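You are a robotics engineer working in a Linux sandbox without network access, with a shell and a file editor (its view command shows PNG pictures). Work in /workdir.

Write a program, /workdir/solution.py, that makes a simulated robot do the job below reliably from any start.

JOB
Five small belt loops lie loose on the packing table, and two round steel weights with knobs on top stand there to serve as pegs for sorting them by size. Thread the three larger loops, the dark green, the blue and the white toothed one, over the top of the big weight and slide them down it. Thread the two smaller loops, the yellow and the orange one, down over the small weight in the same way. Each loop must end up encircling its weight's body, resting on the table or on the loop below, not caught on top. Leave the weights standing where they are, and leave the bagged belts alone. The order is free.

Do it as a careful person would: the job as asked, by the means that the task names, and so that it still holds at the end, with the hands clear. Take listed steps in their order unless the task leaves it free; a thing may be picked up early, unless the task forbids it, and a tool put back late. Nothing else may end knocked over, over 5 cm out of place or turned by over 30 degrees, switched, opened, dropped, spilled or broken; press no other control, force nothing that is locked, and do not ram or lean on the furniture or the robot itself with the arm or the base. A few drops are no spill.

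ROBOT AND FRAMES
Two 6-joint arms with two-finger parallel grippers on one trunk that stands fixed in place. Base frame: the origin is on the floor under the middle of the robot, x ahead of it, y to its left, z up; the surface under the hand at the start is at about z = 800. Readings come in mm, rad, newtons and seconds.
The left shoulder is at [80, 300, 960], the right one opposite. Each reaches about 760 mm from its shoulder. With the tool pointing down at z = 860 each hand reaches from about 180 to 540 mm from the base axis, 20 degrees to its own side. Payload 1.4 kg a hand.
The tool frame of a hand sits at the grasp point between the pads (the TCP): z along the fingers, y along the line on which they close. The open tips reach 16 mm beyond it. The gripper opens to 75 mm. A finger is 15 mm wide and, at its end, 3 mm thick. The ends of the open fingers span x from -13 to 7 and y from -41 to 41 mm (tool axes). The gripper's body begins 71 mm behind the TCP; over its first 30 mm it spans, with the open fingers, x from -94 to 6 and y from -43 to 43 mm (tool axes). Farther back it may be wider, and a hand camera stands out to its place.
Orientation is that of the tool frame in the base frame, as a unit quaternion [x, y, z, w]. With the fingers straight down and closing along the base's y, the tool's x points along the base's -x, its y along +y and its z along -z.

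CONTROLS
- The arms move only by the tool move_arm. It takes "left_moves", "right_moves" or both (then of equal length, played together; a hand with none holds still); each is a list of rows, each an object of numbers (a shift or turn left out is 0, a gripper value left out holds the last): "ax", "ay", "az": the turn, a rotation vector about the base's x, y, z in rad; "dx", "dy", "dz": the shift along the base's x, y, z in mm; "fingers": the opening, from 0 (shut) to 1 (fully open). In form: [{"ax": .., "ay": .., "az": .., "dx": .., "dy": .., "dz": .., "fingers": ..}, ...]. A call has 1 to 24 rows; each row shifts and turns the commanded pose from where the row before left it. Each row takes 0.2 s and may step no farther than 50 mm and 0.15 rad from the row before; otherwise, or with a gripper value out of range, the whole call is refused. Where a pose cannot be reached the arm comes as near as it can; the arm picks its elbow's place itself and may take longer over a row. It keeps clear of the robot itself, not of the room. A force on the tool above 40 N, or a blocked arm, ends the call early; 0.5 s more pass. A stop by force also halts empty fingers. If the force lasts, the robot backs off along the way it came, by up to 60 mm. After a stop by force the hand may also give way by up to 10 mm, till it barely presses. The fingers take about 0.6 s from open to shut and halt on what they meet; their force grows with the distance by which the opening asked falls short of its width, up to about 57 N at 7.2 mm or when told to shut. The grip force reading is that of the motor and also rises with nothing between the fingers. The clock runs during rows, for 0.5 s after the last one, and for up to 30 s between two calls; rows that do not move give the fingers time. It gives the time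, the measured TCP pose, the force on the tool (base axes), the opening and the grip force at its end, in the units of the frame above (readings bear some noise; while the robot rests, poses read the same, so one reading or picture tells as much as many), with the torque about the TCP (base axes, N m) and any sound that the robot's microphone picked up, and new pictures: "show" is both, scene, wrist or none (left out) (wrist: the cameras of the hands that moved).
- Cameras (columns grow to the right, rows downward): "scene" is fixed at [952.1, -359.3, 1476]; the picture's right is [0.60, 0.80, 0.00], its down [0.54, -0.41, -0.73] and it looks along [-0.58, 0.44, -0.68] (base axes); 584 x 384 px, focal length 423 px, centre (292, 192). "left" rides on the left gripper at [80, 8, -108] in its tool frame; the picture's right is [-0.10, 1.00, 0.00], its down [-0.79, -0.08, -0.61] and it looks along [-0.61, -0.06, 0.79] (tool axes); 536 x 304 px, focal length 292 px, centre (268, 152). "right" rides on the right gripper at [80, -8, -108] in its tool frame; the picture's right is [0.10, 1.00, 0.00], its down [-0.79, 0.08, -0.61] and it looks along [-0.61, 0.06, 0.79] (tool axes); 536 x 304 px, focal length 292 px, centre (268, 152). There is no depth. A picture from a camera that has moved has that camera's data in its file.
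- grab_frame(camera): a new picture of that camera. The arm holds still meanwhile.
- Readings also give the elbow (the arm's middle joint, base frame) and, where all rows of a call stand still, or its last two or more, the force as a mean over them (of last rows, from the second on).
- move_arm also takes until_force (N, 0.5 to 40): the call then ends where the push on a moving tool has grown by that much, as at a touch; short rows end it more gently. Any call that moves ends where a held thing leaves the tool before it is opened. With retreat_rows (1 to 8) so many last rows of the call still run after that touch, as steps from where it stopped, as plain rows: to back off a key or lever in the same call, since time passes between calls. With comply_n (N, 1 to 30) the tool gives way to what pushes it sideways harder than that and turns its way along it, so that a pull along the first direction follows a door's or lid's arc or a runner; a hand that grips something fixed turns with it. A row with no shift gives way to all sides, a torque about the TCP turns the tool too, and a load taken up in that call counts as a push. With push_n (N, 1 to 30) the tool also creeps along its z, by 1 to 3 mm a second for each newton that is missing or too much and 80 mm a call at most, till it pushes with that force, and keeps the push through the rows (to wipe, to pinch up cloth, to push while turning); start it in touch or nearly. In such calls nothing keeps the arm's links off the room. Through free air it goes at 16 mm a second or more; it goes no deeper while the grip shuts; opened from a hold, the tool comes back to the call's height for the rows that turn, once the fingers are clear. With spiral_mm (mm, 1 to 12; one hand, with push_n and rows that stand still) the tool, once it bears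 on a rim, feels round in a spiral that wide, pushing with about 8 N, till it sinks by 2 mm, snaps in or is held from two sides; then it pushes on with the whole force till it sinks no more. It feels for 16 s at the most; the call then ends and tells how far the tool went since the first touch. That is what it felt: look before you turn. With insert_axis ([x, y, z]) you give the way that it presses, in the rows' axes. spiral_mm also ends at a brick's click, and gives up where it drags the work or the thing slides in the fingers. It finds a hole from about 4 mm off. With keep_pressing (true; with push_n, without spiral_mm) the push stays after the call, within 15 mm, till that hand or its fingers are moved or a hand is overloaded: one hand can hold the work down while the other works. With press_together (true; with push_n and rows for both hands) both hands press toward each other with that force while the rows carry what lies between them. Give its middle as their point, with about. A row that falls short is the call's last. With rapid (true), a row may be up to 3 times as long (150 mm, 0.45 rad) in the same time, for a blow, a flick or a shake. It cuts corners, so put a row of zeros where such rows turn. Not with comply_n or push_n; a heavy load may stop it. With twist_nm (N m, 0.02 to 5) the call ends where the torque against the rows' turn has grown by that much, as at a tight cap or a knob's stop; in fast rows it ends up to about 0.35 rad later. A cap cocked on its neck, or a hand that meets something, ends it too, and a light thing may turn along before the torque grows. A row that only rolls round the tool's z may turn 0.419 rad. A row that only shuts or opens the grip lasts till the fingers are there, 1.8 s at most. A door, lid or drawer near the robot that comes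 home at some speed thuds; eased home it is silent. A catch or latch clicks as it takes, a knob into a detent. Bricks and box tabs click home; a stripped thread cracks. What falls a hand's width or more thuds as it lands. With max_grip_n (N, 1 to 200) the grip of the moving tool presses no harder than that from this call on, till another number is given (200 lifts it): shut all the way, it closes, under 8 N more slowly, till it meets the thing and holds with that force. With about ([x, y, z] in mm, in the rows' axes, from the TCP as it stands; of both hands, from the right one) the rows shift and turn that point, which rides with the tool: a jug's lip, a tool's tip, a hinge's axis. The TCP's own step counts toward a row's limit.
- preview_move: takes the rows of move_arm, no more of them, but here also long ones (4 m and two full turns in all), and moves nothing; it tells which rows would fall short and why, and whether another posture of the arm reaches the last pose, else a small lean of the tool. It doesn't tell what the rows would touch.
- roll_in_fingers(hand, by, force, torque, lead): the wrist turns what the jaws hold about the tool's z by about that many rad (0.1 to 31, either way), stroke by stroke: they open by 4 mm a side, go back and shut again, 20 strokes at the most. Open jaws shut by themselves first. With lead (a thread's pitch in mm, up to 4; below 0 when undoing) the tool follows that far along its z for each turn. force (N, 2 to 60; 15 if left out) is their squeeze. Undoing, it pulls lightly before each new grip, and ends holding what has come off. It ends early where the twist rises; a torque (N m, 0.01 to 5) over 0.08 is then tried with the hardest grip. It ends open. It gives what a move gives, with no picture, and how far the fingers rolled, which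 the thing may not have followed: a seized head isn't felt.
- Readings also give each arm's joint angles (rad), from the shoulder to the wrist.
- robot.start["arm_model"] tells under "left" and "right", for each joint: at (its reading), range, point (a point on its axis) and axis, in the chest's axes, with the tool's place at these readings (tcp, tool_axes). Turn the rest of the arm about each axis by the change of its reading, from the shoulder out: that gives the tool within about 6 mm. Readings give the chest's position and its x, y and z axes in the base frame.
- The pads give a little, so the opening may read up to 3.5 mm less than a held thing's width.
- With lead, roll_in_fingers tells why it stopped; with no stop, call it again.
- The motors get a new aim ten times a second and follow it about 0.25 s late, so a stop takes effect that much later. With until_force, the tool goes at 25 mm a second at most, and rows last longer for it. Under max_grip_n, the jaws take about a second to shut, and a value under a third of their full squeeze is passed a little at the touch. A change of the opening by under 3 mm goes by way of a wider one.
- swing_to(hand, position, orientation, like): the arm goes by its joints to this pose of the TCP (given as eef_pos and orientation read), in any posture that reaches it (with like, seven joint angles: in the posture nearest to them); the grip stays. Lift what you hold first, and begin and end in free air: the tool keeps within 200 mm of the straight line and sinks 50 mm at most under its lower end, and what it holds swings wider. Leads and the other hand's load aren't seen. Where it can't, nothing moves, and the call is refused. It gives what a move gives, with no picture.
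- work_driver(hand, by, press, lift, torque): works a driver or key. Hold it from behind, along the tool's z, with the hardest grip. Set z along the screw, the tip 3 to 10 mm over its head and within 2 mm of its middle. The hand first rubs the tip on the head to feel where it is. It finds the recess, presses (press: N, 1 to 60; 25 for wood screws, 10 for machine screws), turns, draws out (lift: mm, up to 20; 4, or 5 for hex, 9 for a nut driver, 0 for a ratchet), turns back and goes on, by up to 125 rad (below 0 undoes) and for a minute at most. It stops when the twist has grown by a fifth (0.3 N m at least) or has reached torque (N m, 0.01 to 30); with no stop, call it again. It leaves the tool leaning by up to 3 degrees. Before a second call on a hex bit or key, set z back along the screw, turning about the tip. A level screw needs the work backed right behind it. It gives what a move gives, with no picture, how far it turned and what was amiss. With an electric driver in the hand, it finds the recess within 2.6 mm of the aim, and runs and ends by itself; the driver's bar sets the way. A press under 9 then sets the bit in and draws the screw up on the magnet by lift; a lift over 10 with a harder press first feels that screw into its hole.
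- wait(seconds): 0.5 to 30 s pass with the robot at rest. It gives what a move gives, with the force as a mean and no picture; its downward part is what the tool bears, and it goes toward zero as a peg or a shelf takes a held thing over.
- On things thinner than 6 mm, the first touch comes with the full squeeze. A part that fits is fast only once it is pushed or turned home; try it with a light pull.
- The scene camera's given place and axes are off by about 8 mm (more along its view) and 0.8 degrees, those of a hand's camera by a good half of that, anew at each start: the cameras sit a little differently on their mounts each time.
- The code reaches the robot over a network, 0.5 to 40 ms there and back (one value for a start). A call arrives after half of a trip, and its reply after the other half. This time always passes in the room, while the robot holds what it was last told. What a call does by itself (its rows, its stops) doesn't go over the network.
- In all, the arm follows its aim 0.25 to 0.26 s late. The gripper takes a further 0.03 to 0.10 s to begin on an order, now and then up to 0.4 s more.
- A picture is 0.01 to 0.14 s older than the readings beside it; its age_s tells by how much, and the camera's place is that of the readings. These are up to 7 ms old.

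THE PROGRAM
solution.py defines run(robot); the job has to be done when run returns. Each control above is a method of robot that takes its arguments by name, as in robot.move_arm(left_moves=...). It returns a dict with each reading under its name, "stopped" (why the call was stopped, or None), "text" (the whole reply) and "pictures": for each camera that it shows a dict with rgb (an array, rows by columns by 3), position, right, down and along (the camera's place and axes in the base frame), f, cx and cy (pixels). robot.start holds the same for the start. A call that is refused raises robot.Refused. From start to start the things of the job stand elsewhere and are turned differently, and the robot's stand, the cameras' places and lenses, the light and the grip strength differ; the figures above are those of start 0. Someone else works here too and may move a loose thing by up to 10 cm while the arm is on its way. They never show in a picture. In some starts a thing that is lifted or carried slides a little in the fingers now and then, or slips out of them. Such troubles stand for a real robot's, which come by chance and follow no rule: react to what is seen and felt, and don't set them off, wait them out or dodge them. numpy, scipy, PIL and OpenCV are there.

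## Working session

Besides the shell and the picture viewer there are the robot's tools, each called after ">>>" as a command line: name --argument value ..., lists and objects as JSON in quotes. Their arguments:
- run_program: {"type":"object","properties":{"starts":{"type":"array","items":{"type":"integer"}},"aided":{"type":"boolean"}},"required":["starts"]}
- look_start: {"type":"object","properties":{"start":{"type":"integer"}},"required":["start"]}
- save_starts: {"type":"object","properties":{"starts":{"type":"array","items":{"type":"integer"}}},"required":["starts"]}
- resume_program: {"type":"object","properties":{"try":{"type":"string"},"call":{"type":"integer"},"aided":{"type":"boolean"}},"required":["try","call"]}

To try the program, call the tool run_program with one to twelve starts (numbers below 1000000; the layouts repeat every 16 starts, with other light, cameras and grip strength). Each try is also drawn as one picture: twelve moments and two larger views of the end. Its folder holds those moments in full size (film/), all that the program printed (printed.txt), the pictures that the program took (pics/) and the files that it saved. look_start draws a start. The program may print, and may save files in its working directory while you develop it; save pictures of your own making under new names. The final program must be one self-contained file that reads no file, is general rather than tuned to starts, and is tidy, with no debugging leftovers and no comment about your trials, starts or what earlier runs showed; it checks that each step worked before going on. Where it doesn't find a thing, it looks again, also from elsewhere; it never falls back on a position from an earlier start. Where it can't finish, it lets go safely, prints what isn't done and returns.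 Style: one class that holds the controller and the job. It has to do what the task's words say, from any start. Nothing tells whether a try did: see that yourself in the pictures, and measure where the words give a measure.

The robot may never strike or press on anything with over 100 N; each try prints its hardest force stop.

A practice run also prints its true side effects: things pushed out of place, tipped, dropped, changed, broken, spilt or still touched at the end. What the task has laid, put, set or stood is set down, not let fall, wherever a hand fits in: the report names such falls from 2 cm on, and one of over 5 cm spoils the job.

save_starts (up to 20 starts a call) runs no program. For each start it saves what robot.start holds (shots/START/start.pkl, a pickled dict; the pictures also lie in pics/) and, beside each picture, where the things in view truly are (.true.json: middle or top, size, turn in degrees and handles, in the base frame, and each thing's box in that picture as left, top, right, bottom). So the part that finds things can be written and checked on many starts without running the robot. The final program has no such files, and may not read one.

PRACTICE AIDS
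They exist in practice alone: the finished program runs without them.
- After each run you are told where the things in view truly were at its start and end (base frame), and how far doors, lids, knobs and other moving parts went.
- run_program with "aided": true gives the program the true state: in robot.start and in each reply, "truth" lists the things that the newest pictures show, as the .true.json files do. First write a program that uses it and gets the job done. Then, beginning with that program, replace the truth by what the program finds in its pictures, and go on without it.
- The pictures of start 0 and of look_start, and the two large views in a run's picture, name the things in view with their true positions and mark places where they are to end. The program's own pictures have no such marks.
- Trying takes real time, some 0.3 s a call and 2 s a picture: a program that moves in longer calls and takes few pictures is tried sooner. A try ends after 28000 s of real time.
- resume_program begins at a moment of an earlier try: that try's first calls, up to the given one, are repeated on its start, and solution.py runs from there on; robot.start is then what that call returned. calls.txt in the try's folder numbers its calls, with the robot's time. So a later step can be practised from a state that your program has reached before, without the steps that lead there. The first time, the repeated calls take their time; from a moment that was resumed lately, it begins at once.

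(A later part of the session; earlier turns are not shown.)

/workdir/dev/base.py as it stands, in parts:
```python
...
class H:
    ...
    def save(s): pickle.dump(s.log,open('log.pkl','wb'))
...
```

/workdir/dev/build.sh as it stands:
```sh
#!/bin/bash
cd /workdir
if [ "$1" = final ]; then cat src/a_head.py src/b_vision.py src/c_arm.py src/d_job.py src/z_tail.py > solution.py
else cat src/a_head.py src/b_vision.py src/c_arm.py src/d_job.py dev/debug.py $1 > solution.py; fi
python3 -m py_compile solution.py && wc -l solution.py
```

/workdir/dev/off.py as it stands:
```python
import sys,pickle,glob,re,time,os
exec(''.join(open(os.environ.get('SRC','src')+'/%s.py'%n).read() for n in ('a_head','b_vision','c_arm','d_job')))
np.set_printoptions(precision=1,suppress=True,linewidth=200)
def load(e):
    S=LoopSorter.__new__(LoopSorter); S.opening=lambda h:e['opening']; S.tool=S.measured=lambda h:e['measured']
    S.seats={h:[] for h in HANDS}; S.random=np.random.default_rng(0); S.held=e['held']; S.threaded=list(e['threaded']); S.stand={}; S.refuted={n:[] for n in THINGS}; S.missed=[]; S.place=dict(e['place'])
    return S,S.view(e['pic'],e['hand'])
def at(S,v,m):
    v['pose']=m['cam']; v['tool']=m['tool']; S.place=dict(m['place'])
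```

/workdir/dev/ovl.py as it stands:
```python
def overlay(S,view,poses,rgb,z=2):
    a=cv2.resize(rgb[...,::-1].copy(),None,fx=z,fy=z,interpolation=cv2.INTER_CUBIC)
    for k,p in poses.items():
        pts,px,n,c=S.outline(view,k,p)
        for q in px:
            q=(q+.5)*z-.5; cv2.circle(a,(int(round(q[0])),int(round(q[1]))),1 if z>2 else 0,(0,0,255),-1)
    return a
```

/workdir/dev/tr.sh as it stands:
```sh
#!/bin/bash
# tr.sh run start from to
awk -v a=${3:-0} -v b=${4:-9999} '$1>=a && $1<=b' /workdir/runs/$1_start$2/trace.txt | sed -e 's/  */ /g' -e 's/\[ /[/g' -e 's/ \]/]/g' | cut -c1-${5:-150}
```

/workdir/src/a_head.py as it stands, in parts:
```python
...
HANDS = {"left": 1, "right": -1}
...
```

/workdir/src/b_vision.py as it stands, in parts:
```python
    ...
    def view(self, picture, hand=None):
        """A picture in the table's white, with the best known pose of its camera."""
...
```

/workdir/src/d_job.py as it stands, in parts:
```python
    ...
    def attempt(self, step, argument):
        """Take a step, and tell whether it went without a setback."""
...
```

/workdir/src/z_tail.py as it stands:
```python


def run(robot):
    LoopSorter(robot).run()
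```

View /workdir/view/a.png

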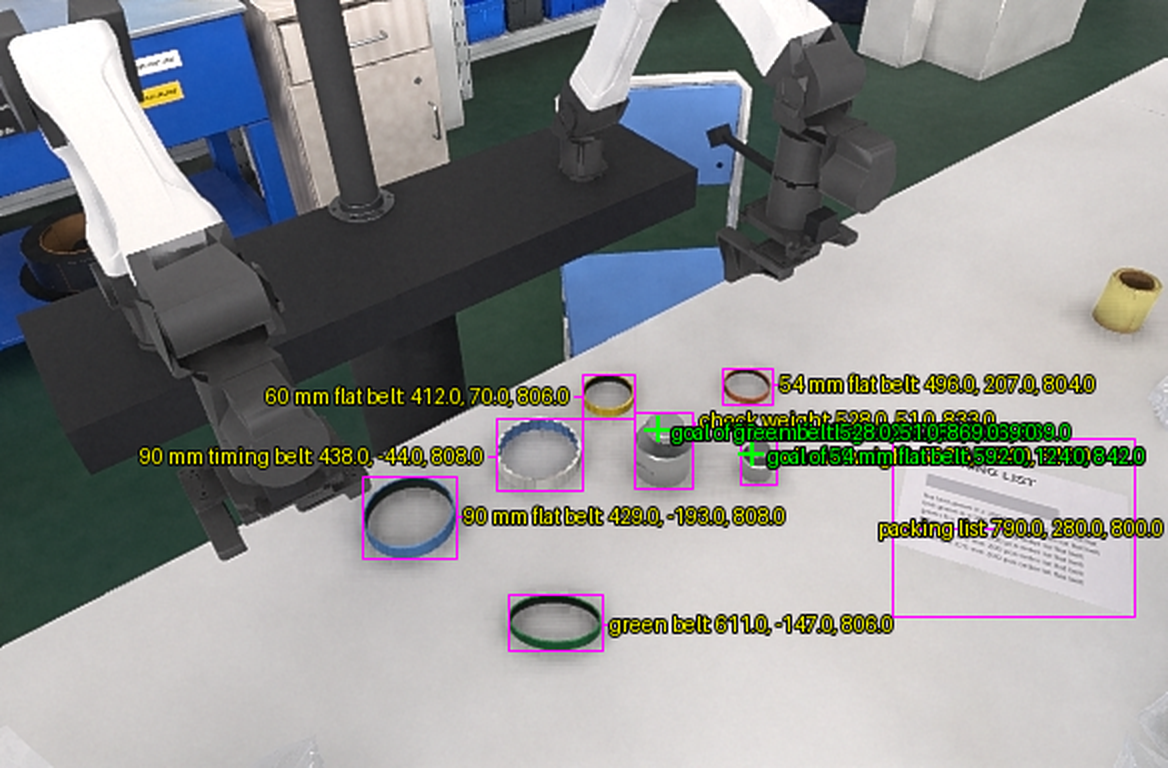

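>>> run_program --starts '[312,313,314,315,316,317,318,319,320,321,322,323]' --aided false

```text
start 312: the program ran to its end; ended at 275 s after 169 calls; force stops 0; side effects: none; picture: runs/047_start312/film.png
truly, at the start (base frame, mm): 60 mm flat belt middle [355.0, 78.0, 806.0], turned -78.0 degrees; check weight middle [449.0, 201.0, 819.0], turned 158.0 degrees; 54 mm flat belt middle [350.0, 309.0, 804.0], turned 123.0 degrees; 90 mm timing belt middle [326.0, -44.0, 808.0], turned 122.0 degrees; check weight middle [466.0, -48.0, 833.0], turned -63.0 degrees; 90 mm flat belt middle [400.0, -160.0, 808.0], turned 90.0 degrees; green belt middle [541.0, -226.0, 806.0], turned 143.0 degrees; packing list middle [740.0, 330.0, 800.0], its own corners [[686.0, 213.0, 800.0], [868.0, 318.0, 801.0], [794.0, 447.0, 800.0], [612.0, 342.0, 800.0]], 100% lying open; bag of belts middle [701.0, -512.0, 890.0], turned 93.0 degrees
truly, at the end (base frame, mm): 60 mm flat belt middle [449.0, 198.0, 814.0], turned -75.0 degrees; check weight middle [450.0, 205.0, 819.0], turned 159.0 degrees; 54 mm flat belt middle [448.0, 202.0, 804.0], turned 103.0 degrees; 90 mm timing belt middle [460.0, -50.0, 824.0], turned 157.0 degrees; check weight middle [466.0, -48.0, 833.0], turned -63.0 degrees; 90 mm flat belt middle [463.0, -54.0, 808.0], turned 37.0 degrees; green belt middle [465.0, -47.0, 850.0], turned -173.0 degrees
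Setback: the green loop caught on the big weight.
Done: the blue loop lies round the body of the big weight.
Done: the white loop lies round the body of the big weight.
Done: the orange loop lies round the body of the small weight.
Done: the yellow loop lies round the body of the small weight.
Not done in full: the green loop lies round the neck of the big weight, on its shoulder. Its hole is narrower than the body.

start 313: the program ran to its end; ended at 286 s after 186 calls; force stops 0; side effects: none; picture: runs/047_start313/film.png
truly, at the start (base frame, mm): 60 mm flat belt middle [581.0, 111.0, 806.0], turned -148.0 degrees; check weight middle [605.0, 237.0, 819.0], turned -44.0 degrees; 54 mm flat belt middle [469.0, 342.0, 804.0], turned -47.0 degrees; 90 mm timing belt middle [499.0, 4.0, 808.0], turned 164.0 degrees; check weight middle [606.0, -30.0, 833.0], turned 74.0 degrees; 90 mm flat belt middle [459.0, -124.0, 808.0], turned 170.0 degrees; green belt middle [698.0, -137.0, 806.0], turned -115.0 degrees
truly, at the end (base frame, mm): 60 mm flat belt middle [602.0, 239.0, 814.0], turned -139.0 degrees; check weight middle [607.0, 241.0, 819.0], turned -45.0 degrees; 54 mm flat belt middle [607.0, 238.0, 804.0], turned -80.0 degrees; 90 mm timing belt middle [599.0, -28.0, 824.0], turned 159.0 degrees; check weight middle [606.0, -30.0, 833.0], turned 74.0 degrees; 90 mm flat belt middle [605.0, -37.0, 808.0], turned 164.0 degrees; green belt middle [608.0, -30.0, 850.0], turned -100.0 degrees
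Setback: the orange loop caught on the small weight.
Setback: the green loop caught on the big weight.
Done: the blue loop lies round the body of the big weight.
Done: the white loop lies round the body of the big weight.
Done: the orange loop lies round the body of the small weight.
Done: the yellow loop lies round the body of the small weight.
Not done in full: the green loop lies round the neck of the big weight, on its shoulder. Its hole is narrower than the body.

start 314: the program ran to its end; ended at 315 s after 209 calls; force stops 0; side effects: none; picture: runs/047_start314/film.png
truly, at the start (base frame, mm): 60 mm flat belt middle [483.0, 44.0, 806.0], turned 32.0 degrees; check weight middle [590.0, 176.0, 819.0], turned -81.0 degrees; 54 mm flat belt middle [417.0, 225.0, 804.0], turned -140.0 degrees; 90 mm timing belt middle [490.0, -70.0, 808.0], turned -83.0 degrees; check weight middle [581.0, -89.0, 833.0], turned 178.0 degrees; 90 mm flat belt middle [501.0, -193.0, 808.0], turned -29.0 degrees; green belt middle [670.0, -154.0, 806.0], turned -6.0 degrees; packing list middle [790.0, 280.0, 800.0], its own corners [[736.0, 163.0, 800.0], [918.0, 268.0, 801.0], [844.0, 397.0, 800.0], [662.0, 292.0, 800.0]], 100% lying open
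truly, at the end (base frame, mm): 60 mm flat belt middle [586.0, 171.0, 814.0], turned 28.0 degrees; check weight middle [590.0, 174.0, 819.0], turned -81.0 degrees; 54 mm flat belt middle [590.0, 176.0, 804.0], turned -130.0 degrees; 90 mm timing belt middle [579.0, -95.0, 808.0], turned -97.0 degrees; check weight middle [581.0, -89.0, 833.0], turned 178.0 degrees; 90 mm flat belt middle [574.0, -87.0, 824.0], turned -18.0 degrees; green belt middle [586.0, -94.0, 850.0], turned -52.0 degrees
Setback: the green loop caught on the big weight.
Setback: the green loop caught on the big weight.
Done: the blue loop lies round the body of the big weight.
Done: the white loop lies round the body of the big weight.
Done: the orange loop lies round the body of the small weight.
Done: the yellow loop lies round the body of the small weight.
Not done in full: the green loop lies round the neck of the big weight, on its shoulder. Its hole is narrower than the body.

start 315: the program ran to its end; ended at 242 s after 154 calls; force stops 0; side effects: none; picture: runs/047_start315/film.png
truly, at the start (base frame, mm): 60 mm flat belt middle [334.0, 149.0, 806.0], turned -54.0 degrees; check weight middle [470.0, 253.0, 819.0], turned 36.0 degrees; 54 mm flat belt middle [390.0, 338.0, 804.0], turned -66.0 degrees; 90 mm timing belt middle [343.0, -37.0, 808.0], turned -168.0 degrees; check weight middle [467.0, 68.0, 833.0], turned -40.0 degrees; 90 mm flat belt middle [384.0, -155.0, 808.0], turned 118.0 degrees; green belt middle [614.0, -95.0, 806.0], turned -160.0 degrees; packing list middle [740.0, 330.0, 800.0], its own corners [[686.0, 213.0, 800.0], [868.0, 318.0, 801.0], [794.0, 447.0, 800.0], [612.0, 342.0, 800.0]], 100% lying open; bag of belts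 middle [701.0, -512.0, 890.0], turned 93.0 degrees
truly, at the end (base frame, mm): 60 mm flat belt middle [468.0, 242.0, 814.0], turned -42.0 degrees; check weight middle [470.0, 249.0, 819.0], turned 35.0 degrees; 54 mm flat belt middle [469.0, 252.0, 804.0], turned -56.0 degrees; 90 mm timing belt middle [463.0, 73.0, 824.0], turned -97.0 degrees; check weight middle [467.0, 68.0, 833.0], turned -40.0 degrees; 90 mm flat belt middle [468.0, 61.0, 808.0], turned 127.0 degrees; green belt middle [464.0, 69.0, 850.0], turned 168.0 degrees
Done: the blue loop lies round the body of the big weight.
Done: the white loop lies round the body of the big weight.
Done: the orange loop lies round the body of the small weight.
Done: the yellow loop lies round the body of the small weight.
Not done in full: the green loop lies round the neck of the big weight, on its shoulder. Its hole is narrower than the body.

start 316: the program ran to its end; ended at 254 s after 163 calls; force stops 0; side effects: none; picture: runs/047_start316/film.png
truly, at the start (base frame, mm): 60 mm flat belt middle [406.0, 80.0, 806.0], turned -41.0 degrees; check weight middle [532.0, 142.0, 819.0], turned 9.0 degrees; 54 mm flat belt middle [471.0, 231.0, 804.0], turned 46.0 degrees; 90 mm timing belt middle [379.0, -34.0, 808.0], turned -73.0 degrees; check weight middle [527.0, 33.0, 833.0], turned 150.0 degrees; 90 mm flat belt middle [459.0, -182.0, 808.0], turned 23.0 degrees; green belt middle [602.0, -149.0, 806.0], turned 97.0 degrees; packing list middle [740.0, 280.0, 800.0], its own corners [[686.0, 163.0, 800.0], [868.0, 268.0, 801.0], [794.0, 397.0, 800.0], [612.0, 292.0, 800.0]], 100% lying open; bag of belts middle [701.0, -562.0, 890.0], turned 93.0 degrees
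truly, at the end (base frame, mm): 60 mm flat belt middle [529.0, 138.0, 814.0], turned -37.0 degrees; check weight middle [533.0, 143.0, 819.0], turned 7.0 degrees; 54 mm flat belt middle [531.0, 139.0, 804.0], turned 12.0 degrees; 90 mm timing belt middle [526.0, 28.0, 824.0], turned -86.0 degrees; check weight middle [527.0, 33.0, 833.0], turned 150.0 degrees; 90 mm flat belt middle [525.0, 26.0, 808.0], turned 16.0 degrees; green belt middle [527.0, 33.0, 850.0], turned 109.0 degrees
Done: the blue loop lies round the body of the big weight.
Done: the white loop lies round the body of the big weight.
Done: the orange loop lies round the body of the small weight.
Done: the yellow loop lies round the body of the small weight.
Not done in full: the green loop lies round the neck of the big weight, on its shoulder. Its hole is narrower than the body.

start 317: the program ran to its end; ended at 833 s after 371 calls; force stops 0; side effects: small flat belt tipped; picture: runs/047_start317/film.png
truly, at the start (base frame, mm): 60 mm flat belt middle [486.0, 117.0, 806.0], turned 104.0 degrees; check weight middle [572.0, 146.0, 819.0], turned 63.0 degrees; 54 mm flat belt middle [391.0, 205.0, 804.0], turned 33.0 degrees; 90 mm timing belt middle [431.0, -48.0, 808.0], turned 160.0 degrees; check weight middle [549.0, 15.0, 833.0], turned -64.0 degrees; 90 mm flat belt middle [450.0, -160.0, 808.0], turned 90.0 degrees; green belt middle [624.0, -162.0, 806.0], turned 27.0 degrees; packing list middle [790.0, 330.0, 800.0], its own corners [[736.0, 213.0, 800.0], [918.0, 318.0, 801.0], [844.0, 447.0, 800.0], [662.0, 342.0, 800.0]], 100% lying open; bag of belts middle [751.0, -512.0, 890.0], turned 93.0 degrees
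truly, at the end (base frame, mm): 60 mm flat belt middle [574.0, 152.0, 814.0], turned 123.0 degrees; check weight middle [572.0, 146.0, 819.0], turned 60.0 degrees; 54 mm flat belt middle [572.0, 149.0, 804.0], turned 62.0 degrees; 90 mm timing belt middle [431.0, -48.0, 808.0], turned 160.0 degrees; check weight middle [549.0, 15.0, 833.0], turned -64.0 degrees; 90 mm flat belt middle [561.0, 3.0, 839.0], turned 80.0 degrees; green belt middle [624.0, -162.0, 806.0], turned 27.0 degrees
Setback: the big weight is not where it was.
Setback: not found: big.
Setback: not found: big.
Setback: the blue loop is not where it was.
Setback: not found: blue.
Setback: the blue loop is not where it was.
Setback: not found: blue.
Setback: the blue loop is not where it was.
Setback: not found: blue.
Setback: the blue loop is not where it was.
Setback: the white loop or its goal is out of reach.
Setback: the white loop or its goal is out of reach.
Setback: the white loop or its goal is out of reach.
Setback: the white loop or its goal is out of reach.
Setback: the white loop or its goal is out of reach.
Setback: the white loop or its goal is out of reach.
Setback: the white loop or its goal is out of reach.
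Setback: the white loop or its goal is out of reach.
Setback: the white loop or its goal is out of reach.
Setback: the white loop or its goal is out of reach.
Setback: the orange loop caught on the small weight.
Setback: the orange loop caught on the small weight.
Setback: the orange loop caught on the small weight.
Setback: the orange loop caught on the small weight.
Setback: the green loop or its goal is out of reach.
Setback: the green loop or its goal is out of reach.
Setback: the green loop or its goal is out of reach.
Setback: the green loop or its goal is out of reach.
Setback: the green loop or its goal is out of reach.
Setback: the green loop or its goal is out of reach.
Setback: the green loop or its goal is out of reach.
Setback: the green loop or its goal is out of reach.
Setback: the green loop or its goal is out of reach.
Setback: the green loop or its goal is out of reach.
Not done: the blue loop is not on the big weight.
Not done: the white loop is not on the big weight.
Done: the orange loop lies round the body of the small weight.
Done: the yellow loop lies round the body of the small weight.
Not done: the green loop is not on the big weight.

start 318: the program ran to its end; ended at 247 s after 158 calls; force stops 0; side effects: none; picture: runs/047_start318/film.png
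truly, at the start (base frame, mm): 60 mm flat belt middle [489.0, 103.0, 806.0], turned 173.0 degrees; check weight middle [580.0, 147.0, 819.0], turned -154.0 degrees; 54 mm flat belt middle [405.0, 198.0, 804.0], turned -142.0 degrees; 90 mm timing belt middle [475.0, -24.0, 808.0], turned -29.0 degrees; check weight middle [597.0, 7.0, 833.0], turned 95.0 degrees; 90 mm flat belt middle [397.0, -179.0, 808.0], turned -74.0 degrees; green belt middle [620.0, -173.0, 806.0], turned 68.0 degrees; packing list middle [790.0, 280.0, 800.0], its own corners [[736.0, 163.0, 800.0], [918.0, 268.0, 801.0], [844.0, 397.0, 800.0], [662.0, 292.0, 800.0]], 100% lying open
truly, at the end (base frame, mm): 60 mm flat belt middle [577.0, 147.0, 814.0], turned 176.0 degrees; check weight middle [581.0, 151.0, 819.0], turned -154.0 degrees; 54 mm flat belt middle [580.0, 149.0, 804.0], turned -137.0 degrees; 90 mm timing belt middle [592.0, 12.0, 824.0], turned -21.0 degrees; check weight middle [597.0, 7.0, 833.0], turned 95.0 degrees; 90 mm flat belt middle [597.0, 1.0, 808.0], turned -55.0 degrees; green belt middle [599.0, 7.0, 850.0], turned 82.0 degrees
Done: the blue loop lies round the body of the big weight.
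Done: the white loop lies round the body of the big weight.
Done: the orange loop lies round the body of the small weight.
Done: the yellow loop lies round the body of the small weight.
Not done in full: the green loop lies round the neck of the big weight, on its shoulder. Its hole is narrower than the body.

start 319: the program ran to its end; ended at 241 s after 156 calls; force stops 0; side effects: none; picture: runs/047_start319/film.png
truly, at the start (base frame, mm): 60 mm flat belt middle [388.0, 111.0, 806.0], turned -130.0 degrees; check weight middle [490.0, 223.0, 819.0], turned 2.0 degrees; 54 mm flat belt middle [415.0, 240.0, 804.0], turned 99.0 degrees; 90 mm timing belt middle [444.0, 7.0, 808.0], turned -166.0 degrees; check weight middle [574.0, 38.0, 833.0], turned 135.0 degrees; 90 mm flat belt middle [439.0, -139.0, 808.0], turned 169.0 degrees; green belt middle [702.0, -144.0, 806.0], turned 62.0 degrees; packing list middle [790.0, 330.0, 800.0], its own corners [[736.0, 213.0, 800.0], [918.0, 318.0, 801.0], [844.0, 447.0, 800.0], [662.0, 342.0, 800.0]], 100% lying open; bag of belts middle [751.0, -512.0, 890.0], turned 93.0 degrees
truly, at the end (base frame, mm): 60 mm flat belt middle [492.0, 225.0, 814.0], turned -106.0 degrees; check weight middle [489.0, 220.0, 819.0], turned 2.0 degrees; 54 mm flat belt middle [490.0, 223.0, 804.0], turned 108.0 degrees; 90 mm timing belt middle [567.0, 36.0, 824.0], turned -161.0 degrees; check weight middle [574.0, 38.0, 833.0], turned 135.0 degrees; 90 mm flat belt middle [571.0, 44.0, 808.0], turned -162.0 degrees; green belt middle [575.0, 38.0, 850.0], turned 83.0 degrees
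Done: the blue loop lies round the body of the big weight.
Done: the white loop lies round the body of the big weight.
Done: the orange loop lies round the body of the small weight.
Done: the yellow loop lies round the body of the small weight.
Not done in full: the green loop lies round the neck of the big weight, on its shoulder. Its hole is narrower than the body.

start 320: the program ran to its end; ended at 257 s after 169 calls; force stops 0; side effects: none; picture: runs/047_start320/film.png
truly, at the start (base frame, mm): 60 mm flat belt middle [412.0, 70.0, 806.0], turned -34.0 degrees; check weight middle [592.0, 124.0, 819.0], turned -86.0 degrees; 54 mm flat belt middle [496.0, 207.0, 804.0], turned 77.0 degrees; 90 mm timing belt middle [438.0, -44.0, 808.0], turned 93.0 degrees; check weight middle [528.0, 51.0, 833.0], turned 10.0 degrees; 90 mm flat belt middle [429.0, -193.0, 808.0], turned -157.0 degrees; green belt middle [611.0, -147.0, 806.0], turned 49.0 degrees; packing list middle [790.0, 280.0, 800.0], its own corners [[736.0, 163.0, 800.0], [918.0, 268.0, 801.0], [844.0, 397.0, 800.0], [662.0, 292.0, 800.0]], 100% lying open
truly, at the end (base frame, mm): 60 mm flat belt middle [591.0, 121.0, 814.0], turned -2.0 degrees; check weight middle [592.0, 116.0, 819.0], turned -85.0 degrees; 54 mm flat belt middle [593.0, 120.0, 804.0], turned 77.0 degrees; 90 mm timing belt middle [527.0, 58.0, 824.0], turned 100.0 degrees; check weight middle [528.0, 51.0, 833.0], turned 10.0 degrees; 90 mm flat belt middle [521.0, 53.0, 808.0], turned -132.0 degrees; green belt middle [529.0, 48.0, 850.0], turned 76.0 degrees
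Done: the blue loop lies round the body of the big weight.
Done: the white loop lies round the body of the big weight.
Done: the orange loop lies round the body of the small weight.
Done: the yellow loop lies round the body of the small weight.
Not done in full: the green loop lies round the neck of the big weight, on its shoulder. Its hole is narrower than the body.

start 321: the program ran to its end; ended at 286 s after 182 calls; force stops 0; side effects: none; picture: runs/047_start321/film.png
truly, at the start (base frame, mm): 60 mm flat belt middle [421.0, 39.0, 806.0], turned -113.0 degrees; check weight middle [570.0, 154.0, 819.0], turned 45.0 degrees; 54 mm flat belt middle [417.0, 187.0, 804.0], turned -151.0 degrees; 90 mm timing belt middle [481.0, -84.0, 808.0], turned 81.0 degrees; check weight middle [575.0, 0.0, 833.0], turned -15.0 degrees; 90 mm flat belt middle [454.0, -203.0, 808.0], turned 110.0 degrees; green belt middle [699.0, -123.0, 806.0], turned 17.0 degrees; packing list middle [790.0, 280.0, 800.0], its own corners [[736.0, 163.0, 800.0], [918.0, 268.0, 801.0], [844.0, 397.0, 800.0], [662.0, 292.0, 800.0]], 100% lying open
truly, at the end (base frame, mm): 60 mm flat belt middle [569.0, 158.0, 813.0], turned -81.0 degrees; check weight middle [571.0, 153.0, 819.0], turned 47.0 degrees; 54 mm flat belt middle [568.0, 152.0, 804.0], turned -150.0 degrees; 90 mm timing belt middle [570.0, 2.0, 824.0], turned 111.0 degrees; check weight middle [575.0, 1.0, 833.0], turned -15.0 degrees; 90 mm flat belt middle [573.0, -7.0, 808.0], turned 131.0 degrees; green belt middle [575.0, -2.0, 850.0], turned -52.0 degrees
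Done: the blue loop lies round the body of the big weight.
Done: the white loop lies round the body of the big weight.
Done: the orange loop lies round the body of the small weight.
Done: the yellow loop lies round the body of the small weight.
Not done in full: the green loop lies round the neck of the big weight, on its shoulder. Its hole is narrower than the body.

start 322: the program ran to its end; ended at 247 s after 162 calls; force stops 0; side effects: none; picture: runs/047_start322/film.png
truly, at the start (base frame, mm): 60 mm flat belt middle [427.0, 34.0, 806.0], turned 92.0 degrees; check weight middle [504.0, 163.0, 819.0], turned -102.0 degrees; 54 mm flat belt middle [396.0, 230.0, 804.0], turned -111.0 degrees; 90 mm timing belt middle [444.0, -66.0, 808.0], turned 154.0 degrees; check weight middle [565.0, -44.0, 833.0], turned -178.0 degrees; 90 mm flat belt middle [414.0, -203.0, 808.0], turned -35.0 degrees; green belt middle [566.0, -146.0, 806.0], turned 33.0 degrees; packing list middle [790.0, 280.0, 800.0], its own corners [[736.0, 163.0, 800.0], [918.0, 268.0, 801.0], [844.0, 397.0, 800.0], [662.0, 292.0, 800.0]], 100% lying open
truly, at the end (base frame, mm): 60 mm flat belt middle [506.0, 161.0, 814.0], turned 90.0 degrees; check weight middle [507.0, 166.0, 819.0], turned -101.0 degrees; 54 mm flat belt middle [505.0, 164.0, 804.0], turned -161.0 degrees; 90 mm timing belt middle [566.0, -50.0, 824.0], turned 139.0 degrees; check weight middle [565.0, -44.0, 833.0], turned -178.0 degrees; 90 mm flat belt middle [566.0, -51.0, 808.0], turned -41.0 degrees; green belt middle [565.0, -44.0, 850.0], turned 60.0 degrees
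Setback: the orange loop is not under the hand.
Done: the blue loop lies round the body of the big weight.
Done: the white loop lies round the body of the big weight.
Done: the orange loop lies round the body of the small weight.
Done: the yellow loop lies round the body of the small weight.
Not done in full: the green loop lies round the neck of the big weight, on its shoulder. Its hole is narrower than the body.

start 323: the program ran to its end; ended at 233 s after 153 calls; force stops 0; side effects: none; picture: runs/047_start323/film.png
truly, at the start (base frame, mm): 60 mm flat belt middle [376.0, 67.0, 806.0], turned 85.0 degrees; check weight middle [487.0, 179.0, 819.0], turned -52.0 degrees; 54 mm flat belt middle [354.0, 241.0, 804.0], turned -20.0 degrees; 90 mm timing belt middle [408.0, -72.0, 808.0], turned -27.0 degrees; check weight middle [544.0, -75.0, 833.0], turned 95.0 degrees; 90 mm flat belt middle [432.0, -201.0, 808.0], turned -35.0 degrees; green belt middle [594.0, -248.0, 806.0], turned -85.0 degrees; packing list middle [740.0, 280.0, 800.0], its own corners [[686.0, 163.0, 800.0], [868.0, 268.0, 801.0], [794.0, 397.0, 800.0], [612.0, 292.0, 800.0]], 100% lying open; bag of belts middle [701.0, -562.0, 890.0], turned 93.0 degrees; roll of clear tape middle [640.0, 660.0, 830.0], turned 90.0 degrees
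truly, at the end (base frame, mm): 60 mm flat belt middle [489.0, 189.0, 814.0], turned 111.0 degrees; check weight middle [488.0, 183.0, 819.0], turned -51.0 degrees; 54 mm flat belt middle [488.0, 180.0, 804.0], turned -20.0 degrees; 90 mm timing belt middle [543.0, -81.0, 824.0], turned -52.0 degrees; check weight middle [544.0, -75.0, 833.0], turned 95.0 degrees; 90 mm flat belt middle [543.0, -82.0, 808.0], turned -52.0 degrees; green belt middle [543.0, -76.0, 850.0], turned -53.0 degrees
Done: the blue loop lies round the body of the big weight.
Done: the white loop lies round the body of the big weight.
Done: the orange loop lies round the body of the small weight.
Done: the yellow loop lies round the body of the small weight.
Not done in full: the green loop lies round the neck of the big weight, on its shoulder. Its hole is narrower than the body.
```

View /workdir/runs/047_start317/film.png

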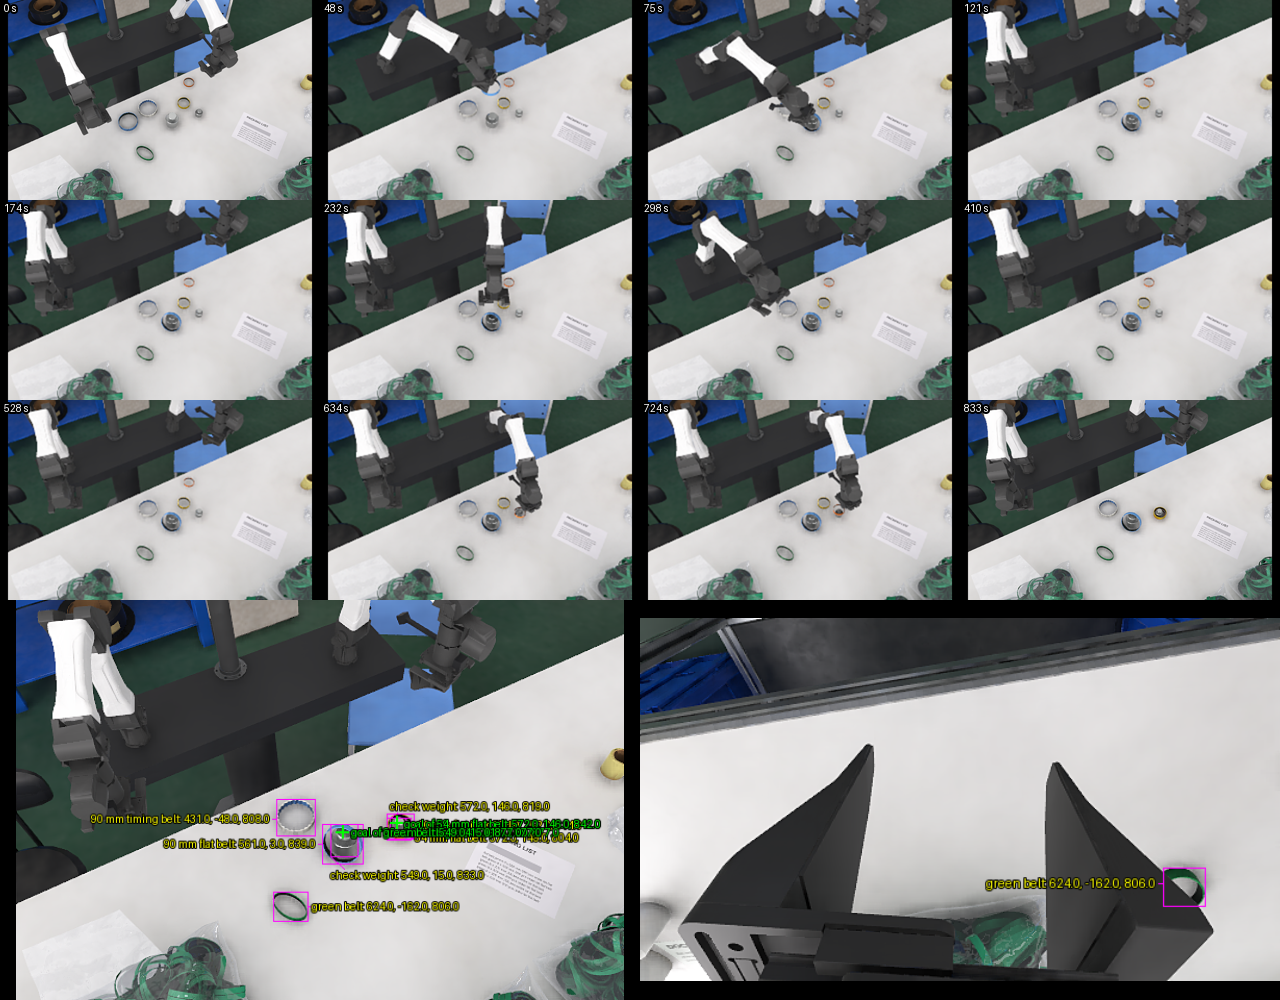

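```bash
cd /workdir && cp solution.py dev/solution_047.py && mkdir -p dev/src_047 && cp src/* dev/src_047/ && ls runs/047_start317 runs/047_start317/pics | head -60; head -70 runs/047_start317/calls.txt | cut -c1-200
```

```text
runs/047_start317:
calls.txt
film
film.png
pics
printed.txt
solution.py

runs/047_start317/pics:
000_left.json
000_left.png
000_right.json
000_right.png
000_scene.json
000_scene.png
006_scene.json
006_scene.png
009_right.json
009_right.png
013_right.json
013_right.png
020_right.json
020_right.png
023_right.json
023_right.png
024_scene.json
024_scene.png
026_right.json
026_right.png
027_scene.json
027_scene.png
029_right.json
029_right.png
030_scene.json
030_scene.png
031_scene.json
031_scene.png
038_right.json
038_right.png
042_scene.json
042_scene.png
045_left.json
045_left.png
048_left.json
048_left.png
052_right.json
052_right.png
055_right.json
055_right.png
059_left.json
059_left.png
062_left.json
062_left.png
066_right.json
066_right.png
068_right.json
068_right.png
071_scene.json
071_scene.png
074_left.json
1 1.2 s move_arm
2 2.9 s move_arm
3 4.1 s move_arm
4 5.8 s move_arm
5 5.8 s grab_frame
6 29.3 s move_arm
7 30.0 s move_arm
8 33.8 s move_arm
9 35.5 s move_arm
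10 36.2 s move_arm
11 37.6 s move_arm
12 39.8 s move_arm
13 40.9 s move_arm
14 42.0 s move_arm
15 44.3 s move_arm
16 45.0 s move_arm
17 47.5 s move_arm
18 48.2 s move_arm
19 50.4 s grab_frame
20 52.0 s move_arm
21 52.8 s move_arm
22 55.9 s grab_frame
23 57.6 s move_arm
24 58.3 s move_arm
25 61.2 s grab_frame
26 61.6 s grab_frame
27 63.6 s move_arm
28 65.8 s move_arm
29 68.3 s move_arm
30 69.2 s move_arm
31 72.1 s move_arm
32 72.8 s move_arm
33 74.5 s move_arm
34 78.3 s move_arm
35 78.3 s grab_frame
36 90.3 s move_arm
37 91.0 s move_arm
38 95.4 s move_arm
39 96.1 s move_arm
40 102.0 s move_arm
41 104.8 s move_arm
42 105.5 s move_arm
43 111.9 s move_arm
44 112.6 s move_arm
45 120.8 s move_arm
46 122.5 s move_arm
47 123.2 s move_arm
48 127.6 s move_arm
49 128.3 s move_arm
50 132.8 s move_arm
51 134.5 s move_arm
52 135.2 s move_arm
53 140.7 s move_arm
54 141.4 s move_arm
55 147.1 s move_arm
56 147.1 s grab_frame
57 161.2 s move_arm
58 161.9 s move_arm
59 167.9 s move_arm
60 168.7 s move_arm
61 173.8 s move_arm
62 176.5 s move_arm
63 177.2 s move_arm
64 183.7 s move_arm
65 184.4 s move_arm
66 192.3 s move_arm
67 194.0 s move_arm
68 194.8 s move_arm
69 199.1 s move_arm
70 199.8 s move_arm
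```

```bash
cd /workdir && python3 - <<'EOF'
from PIL import Image
d='runs/047_start317/pics/'
names=['006_scene','009_right','020_right','023_right','026_right','029_right','038_right','031_scene']
W,H=584,384
im=Image.new('RGB',(W*2,H*4))
for i,n in enumerate(names): im.paste(Image.open(d+n+'.png'),((i%2)*W,(i//2)*H))
im.save('view/a.png')
EOF
```

```text
(no output)
```

View /workdir/view/a.png

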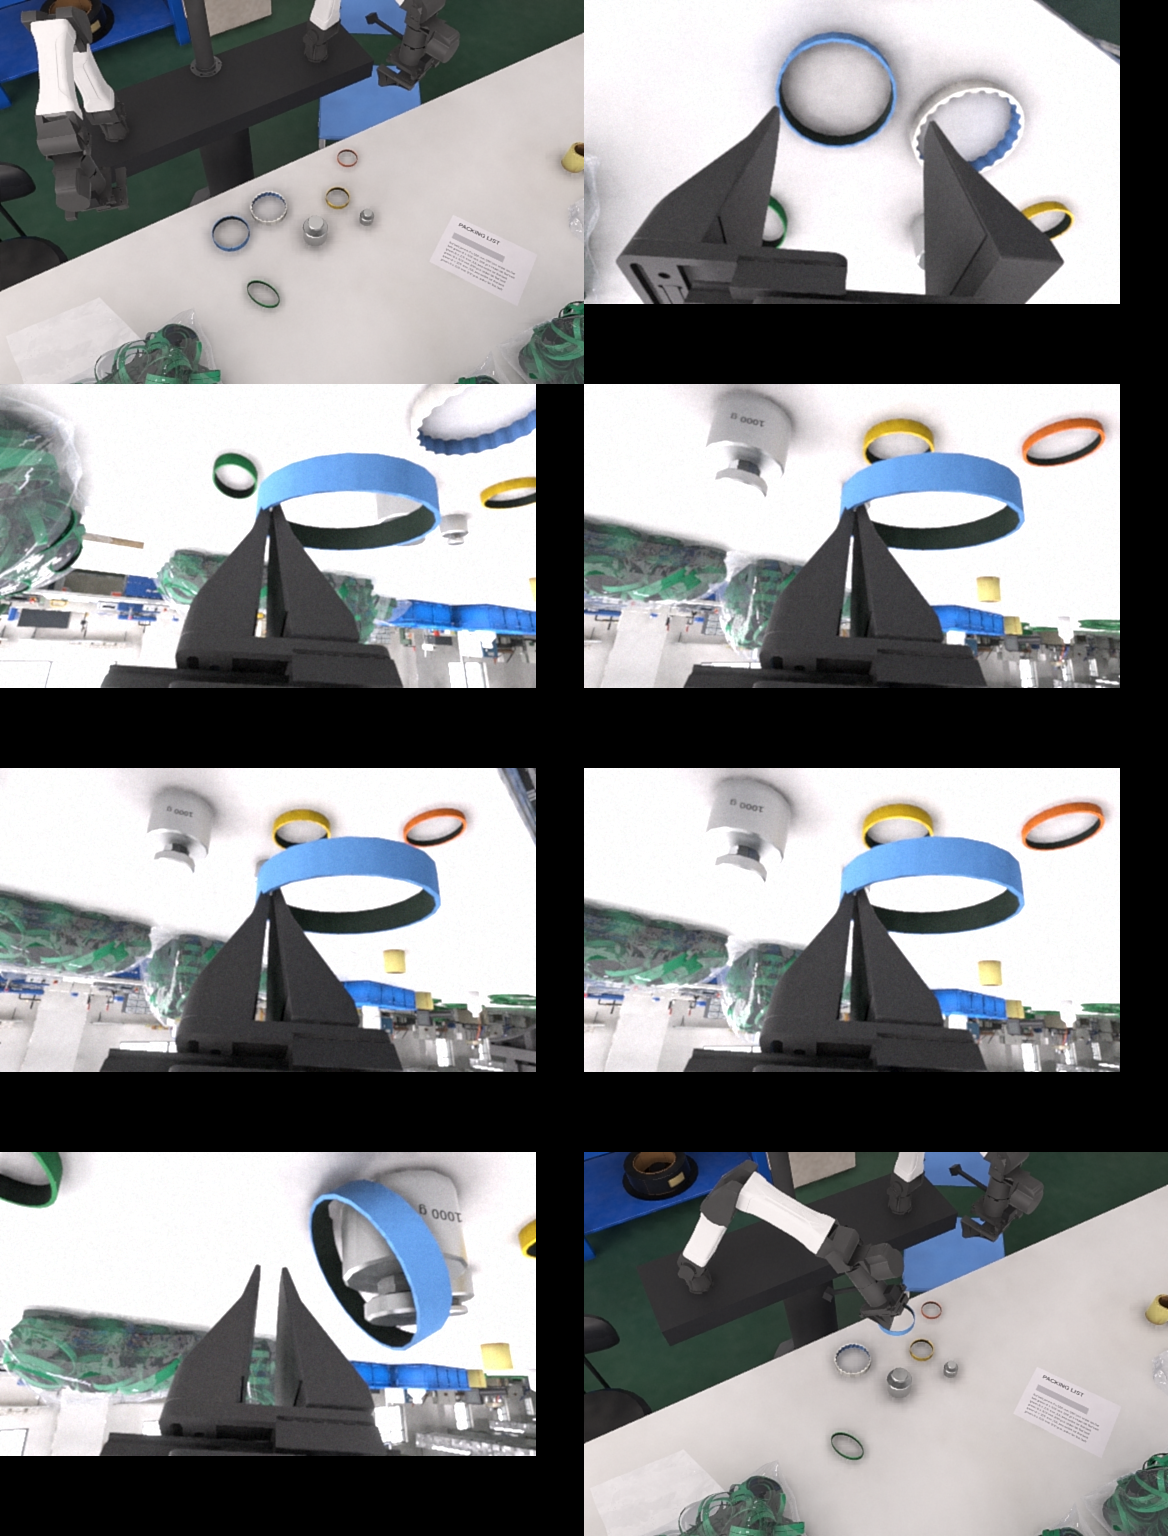

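```bash
cd /workdir && cat > dev/x6.py <<'EOF'
def experiment(d):
    for hand, picture in d.start["pictures"].items():
        if hand in HANDS: d.view(picture, hand)
    for _ in range(2): d.attempt(d.advance, 'blue')
EOF
dev/build.sh dev/x6.py; cat dev/vw.py; cat dev/t_w2.py | head -50
```

```text
1200 solution.py
import sys,pickle
sys.path.insert(0,'.'); exec(''.join(open('src/%s.py'%n).read() for n in ('a_head','b_vision'))+open('dev/ovl.py').read())
V=pickle.load(open(glob_dir+'/views.pkl','rb')) if 0 else None
import glob
d=sorted(glob.glob('runs/%s'%sys.argv[1].replace(':','_start') if ':' in sys.argv[1] else 'runs/%s*'%sys.argv[1]))[0]; V=pickle.load(open(d+'/views.pkl','rb')); ims=[]
z=2 if len(sys.argv)<=4 else 1.4
for n in sys.argv[2:]:
    e=V[int(n)-1]; S=LoopSorter.__new__(LoopSorter); S.align=lambda v:0; S.opening=lambda h:e['opening']; S.tool=S.measured=lambda h:np.eye(4)
    v=S.view(e['pic'],e['hand']); a=cv2.resize(e['pic']['rgb'][...,::-1].copy(),None,fx=z,fy=z,interpolation=cv2.INTER_CUBIC)
    best={}
    for m in e['matches']:
        if m['name'] not in best or m['share']>best[m['name']]['share']: best[m['name']]=m
    for m in best.values():
        v['pose']=m['cam']; v['tool']=m['tool']; S.place=m['place']
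        for q in S.outline(v,m['name'],m['pose'])[1]:
            q=(q+.5)*z-.5; cv2.circle(a,(int(round(q[0])),int(round(q[1]))),1,(0,0,255) if m['share']>.42 else (255,0,255),-1)
    cv2.putText(a,'v'+n+' '+' '.join('%s %.2f'%(k,m['share']) for k,m in best.items()),(4,a.shape[0]-8),0,.5,(0,255,255),1); ims.append(a)
H=max(a.shape[0] for a in ims); W=max(a.shape[1] for a in ims)
ims=[np.pad(a,((0,H-a.shape[0]),(0,W-a.shape[1]),(0,0))) for a in ims]
c=1 if z==2 else 2
while len(ims)%c: ims.append(ims[0]*0)
cv2.imwrite('view/s.png',np.vstack([np.hstack(ims[i:i+c]) for i in range(0,len(ims),c)]))
exec(open('dev/off.py').read())
from multiprocessing import Pool
WIDE,NARROW=(12,8,5,3,2,1.5),(5,3,3,2,1.5)
def variants(S,v,prior,sp):
    name='white'; ray=prior[:3,3]-v['pose'][:3,3]; u=ray/norm(ray)
    key=lambda fit: fit[1]-0.003*norm(offset(fit[0],prior)/sp)**2
    def best(poses,s=sp,r=WIDE): return max([S.refine(v,name,p,prior,s,r) for p in poses],key=key)
    out={}
    st=[prior]+S.search(v,name,prior,sp)
    p,_=best(st); base=best(rigid(np.outer((0,-12,-6,6,12),u))@p); out['base']=base
    stiff=sp*[1,1,1,.2,.2,1]
    p2,_=best(st,stiff); p3=best(rigid(np.outer((0,-12,-6,6,12),u))@p2,stiff); p4=best([p3[0]],sp,(3,2,1.5))
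    out['stiff']=p4; out['both']=max([base,p4],key=key)
    lev=prior.copy(); lev[:3,3]=p[:3,3]
    out['level']=max([base,best(rigid(np.outer((0,-6,-3,3,6),u))@lev,sp,NARROW)],key=key)
    out['levelstiff']=max([base,best([best(rigid(np.outer((0,-8,-4,4,8),u))@lev,stiff,NARROW)[0]],sp,(3,2,1.5))],key=key)
    return out
def job(f):
    R=[]
    for e in pickle.load(open(f,'rb')):
        ms=[m for m in e['matches'] if m['name']=='white']
        if e['hand'] and ms and len(ms)<3 and ms[0]['share']>0.3:
            S,v=load(e); m=ms[0]; at(S,v,m)
            o=variants(S,v,m['prior'],m['spread'])
            R.append((f[5:-10],e['n'],e['held']=='white',{k:(s,offset(p,o['both'][0])) for k,(p,s) in o.items()}))
    return R
if __name__=='__main__':
    fs=sorted(sum((glob.glob('runs/%s_*/views.pkl'%r) for r in sys.argv[1:]),[]))
    R=sum(Pool(4).map(job,fs),[]); pickle.dump(R,open('/tmp/w2.pkl','wb'))
    for held in (True,False):
        r=[x for x in R if x[2]==held]; print('held',held,len(r))
        for k in r[0][3]:
            s=np.array([x[3][k][0] for x in r]); print('  ',k.ljust(10),np.percentile(100*s,[0,2,5,10,25,50]),'under .48:',(s<.48).sum())
```

>>> run_program --starts '[317]' --aided true

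```text
start 317: the program ran to its end; ended at 52 s after 26 calls; force stops 0; side effects: small flat belt is still touched; picture: runs/048_start317/film.png
truly, at the start (base frame, mm): 60 mm flat belt middle [486.0, 117.0, 806.0], turned 104.0 degrees; check weight middle [572.0, 146.0, 819.0], turned 63.0 degrees; 54 mm flat belt middle [391.0, 205.0, 804.0], turned 33.0 degrees; 90 mm timing belt middle [431.0, -48.0, 808.0], turned 160.0 degrees; check weight middle [549.0, 15.0, 833.0], turned -64.0 degrees; 90 mm flat belt middle [450.0, -160.0, 808.0], turned 90.0 degrees; green belt middle [624.0, -162.0, 806.0], turned 27.0 degrees; packing list middle [790.0, 330.0, 800.0], its own corners [[736.0, 213.0, 800.0], [918.0, 318.0, 801.0], [844.0, 447.0, 800.0], [662.0, 342.0, 800.0]], 100% lying open; bag of belts middle [751.0, -512.0, 890.0], turned 93.0 degrees
truly, at the end (base frame, mm): 60 mm flat belt middle [486.0, 117.0, 806.0], turned 104.0 degrees; check weight middle [572.0, 146.0, 819.0], turned 63.0 degrees; 54 mm flat belt middle [391.0, 205.0, 804.0], turned 33.0 degrees; 90 mm timing belt middle [431.0, -48.0, 808.0], turned 160.0 degrees; check weight middle [549.0, 15.0, 833.0], turned -64.0 degrees; 90 mm flat belt middle [427.0, 75.0, 896.0], turned 96.0 degrees; green belt middle [624.0, -162.0, 806.0], turned 27.0 degrees
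Setback: the big weight is not where it was.
```

```bash
cd /workdir && dev/tr.sh 048 317 0 40 170; cat dev/off.py; python3 dev/vw.py 048:317 7 9 11; nproc
```

```text
 1 1.2 move l [398. 303.2 902.3] lean 0 hd 0 miss [0.7 0.1 -1.2] rot 0.1 F [-2.5, 0.8, -2.4] op 75.1 
 2 2.9 move l [300. 380. 950.] lean 0 hd 17 miss [0.1 1.1 -0.3] rot 0.2 F [3.2, 0.1, 1.3] op 75.1 
 3 4.0 move r [397.5 -299.6 902.3] lean 0 hd 1 miss [-0.1 0.1 -1.2] rot 0.0 F [0.1, 0.7, -1.4] op 75.1 
 4 5.8 move r [300. -380. 950.] lean 0 hd -17 miss [1.1 -0.3 -0.2] rot 0.5 F [3.1, -0.1, 0.1] op 75.1 
 5 5.8 discover v3 None blue [446.1 -154.3 800.] 0 [450.0, -160.0, 808.0] 0
 5 5.8 discover v3 None white [427.1 -41.8 800.] 0 [431.0, -48.0, 808.0] 0
 5 5.8 discover v3 None orange [389.1 212.9 800.] 0 [391.0, 205.0, 804.0] 0
 5 5.8 discover v3 None yellow [484.1 123.6 800.] 0 [486.0, 117.0, 806.0] 0
 5 5.8 discover v3 None green [620.1 -157.3 800.] 0 [624.0, -162.0, 806.0] 0
 5 5.8 discover v3 None big [546.9 20.7 800.] 0 [549.0, 15.0, 833.0] 0
 5 5.8 discover v3 None small [570.2 152.8 800.] 0 [572.0, 146.0, 819.0] 0
 6 22.5 move r [424.6 -162.4 902.] lean 0 hd 21 miss [1. -2.4 0.5] rot 0.6 F [-5.4, -2.7, -1.0] op 75.1 
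 7 23.2 match v4 blue 0.68 [5.1 -6.5 -0.7] [-0.9 -0.9 0.] n 114 sp 26.6
 7 23.2 fix [-3.4 4.9 1.1] [0.9 0.9 -0.]
 7 23.2 match v4 white 0.70 [3.2 -0.6 0.3] [0.2 -0.1 0.] n 85 sp 15.0
 7 23.2 CHOOSE blue None right lean 35 nu 70 excess 6
 8 26.5 move r [453.5 -192.2 903.1] lean 35 hd 20 miss [-0.5 1.1 -1.7] rot 0.1 F [2.3, 1.4, 1.1] op 30.4 
 9 28.2 move r [453.5 -192.2 846.6] lean 35 hd 20 miss [0.1 0.4 0.8] rot 0.2 F [0.3, -0.2, 2.1] op 30.4 
 10 28.9 match v5 blue 0.76 [3.6 2.3 0.7] [1.5 0.5 0.] n 108 sp 7.7
 10 28.9 fix [-7.4 3.8 1.5] [-0.6 0.4 -0.]
 11 30.2 move r [453.5 -192.2 846.6] lean 35 hd 20 miss [1.3 -0.2 2.1] rot 0.5 F [-3.4, -0.6, 0.8] op 30.4 
 12 32.3 move r [453.5 -192.2 810.1] lean 35 hd 20 miss [0.6 -0.4 -7.6] rot 0.1 F [-2.9, -0.3, 8.9] op 30.4 T
 13 33.5 move r [453.5 -192.2 825.3] lean 35 hd 20 miss [0.5 0.7 -0.5] rot 0.1 F [1.9, 1.2, -1.1] op 30.4 T
 14 34.6 grip 0.0 -> 1.3
 15 36.9 move r [453. -192.8 918.7] lean 35 hd 20 miss [0.3 -0.4 1.1] rot 0.0 F [-1.8, -0.1, -2.6] op 1.3 
 16 37.6 match v6 blue 0.69 [6.4 2.6 -0.2] [0.8 -0.2 0.] n 79 sp 5.0
 17 40.1 move r [435.4 45.8 919.5] lean 35 hd 33 miss [1.1 -0.4 2.2] rot 0.2 F [-1.0, -0.9, -1.8] op 1.3 
 18 40.8 match v7 blue 0.71 [-0.2 -0.4 0.7] [-0.1 -0.3 -0.] n 78 sp 5.0
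 18 40.8 match v7 big 0.56 [-4.1 0. 3.] [0.8 -0.4 0.] n 229 sp 14.6
 18 40.8 discover v7 right big False False [549.0, 15.0, 833.0] 0
 19 40.8 discover v8 None big [547.3 21. 800.] 0 [549.0, 15.0, 833.0] 0
 20 44.2 move r [392.2 17.4 943.1] lean 35 hd 33 miss [-1.3 -1.2 0.5] rot 0.3 F [3.1, 2.7, 1.4] op 1.3 
 21 44.9 match v9 blue 0.72 [0.4 0.2 -0.1] [0.1 0.1 0.] n 78 sp 5.0
 21 44.9 match v9 big 0.54 [-1.5 -1.9 2.8] [0.8 -0.2 0.] n 232 sp 18.1
 21 44.9 discover v9 right big False False [549.0, 15.0, 833.0] 0
 22 44.9 discover v10 None big [547.2 20.7 800.] 0 [549.0, 15.0, 833.0] 0
 23 48.9 move r [435.7 45.8 919.] lean 35 hd 33 miss [1.2 1.4 2.6] rot 0.3 F [-4.9, -3.9, -1.4] op 1.3 
 24 49.6 match v11 blue 0.71 [-0.1 -0.1 -0.1] [-0.1 -0.1 -0.] n 78 sp 5.0
 24 49.6 match v11 big 0.52 [-3.1 -2.1 2.9] [0.9 -0.5 0.] n 229 sp 18.1
 24 49.6 discover v11 right big False False [549.0, 15.0, 833.0] 0
 25 49.6 discover v12 None big [547.1 21.1 800.] 0 [549.0, 15.0, 833.0] 0
 25 49.6 SETBACK the big weight is not where it was
 26 49.6 end real 122 leads {'left': [[2.0, 13.0, 8.0, 5.0, 4.0, 4.0], [-4.0, -15.0, -9.0, -6.0, -5.0, -5.0]], 'right': [[2.0, 10.0, 6.0, 6.0, 5.0, 5.0], [-2.0, -15.0, -9
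import sys,pickle,glob,re,time,os
exec(''.join(open(os.environ.get('SRC','src')+'/%s.py'%n).read() for n in ('a_head','b_vision','c_arm','d_job')))
np.set_printoptions(precision=1,suppress=True,linewidth=200)
def load(e):
    S=LoopSorter.__new__(LoopSorter); S.opening=lambda h:e['opening']; S.tool=S.measured=lambda h:e['measured']
    S.seats={h:[] for h in HANDS}; S.random=np.random.default_rng(0); S.held=e['held']; S.threaded=list(e['threaded']); S.stand={}; S.refuted={n:[] for n in THINGS}; S.missed=[]; S.place=dict(e['place'])
    return S,S.view(e['pic'],e['hand'])
def at(S,v,m):
    v['pose']=m['cam']; v['tool']=m['tool']; S.place=dict(m['place'])
2
```

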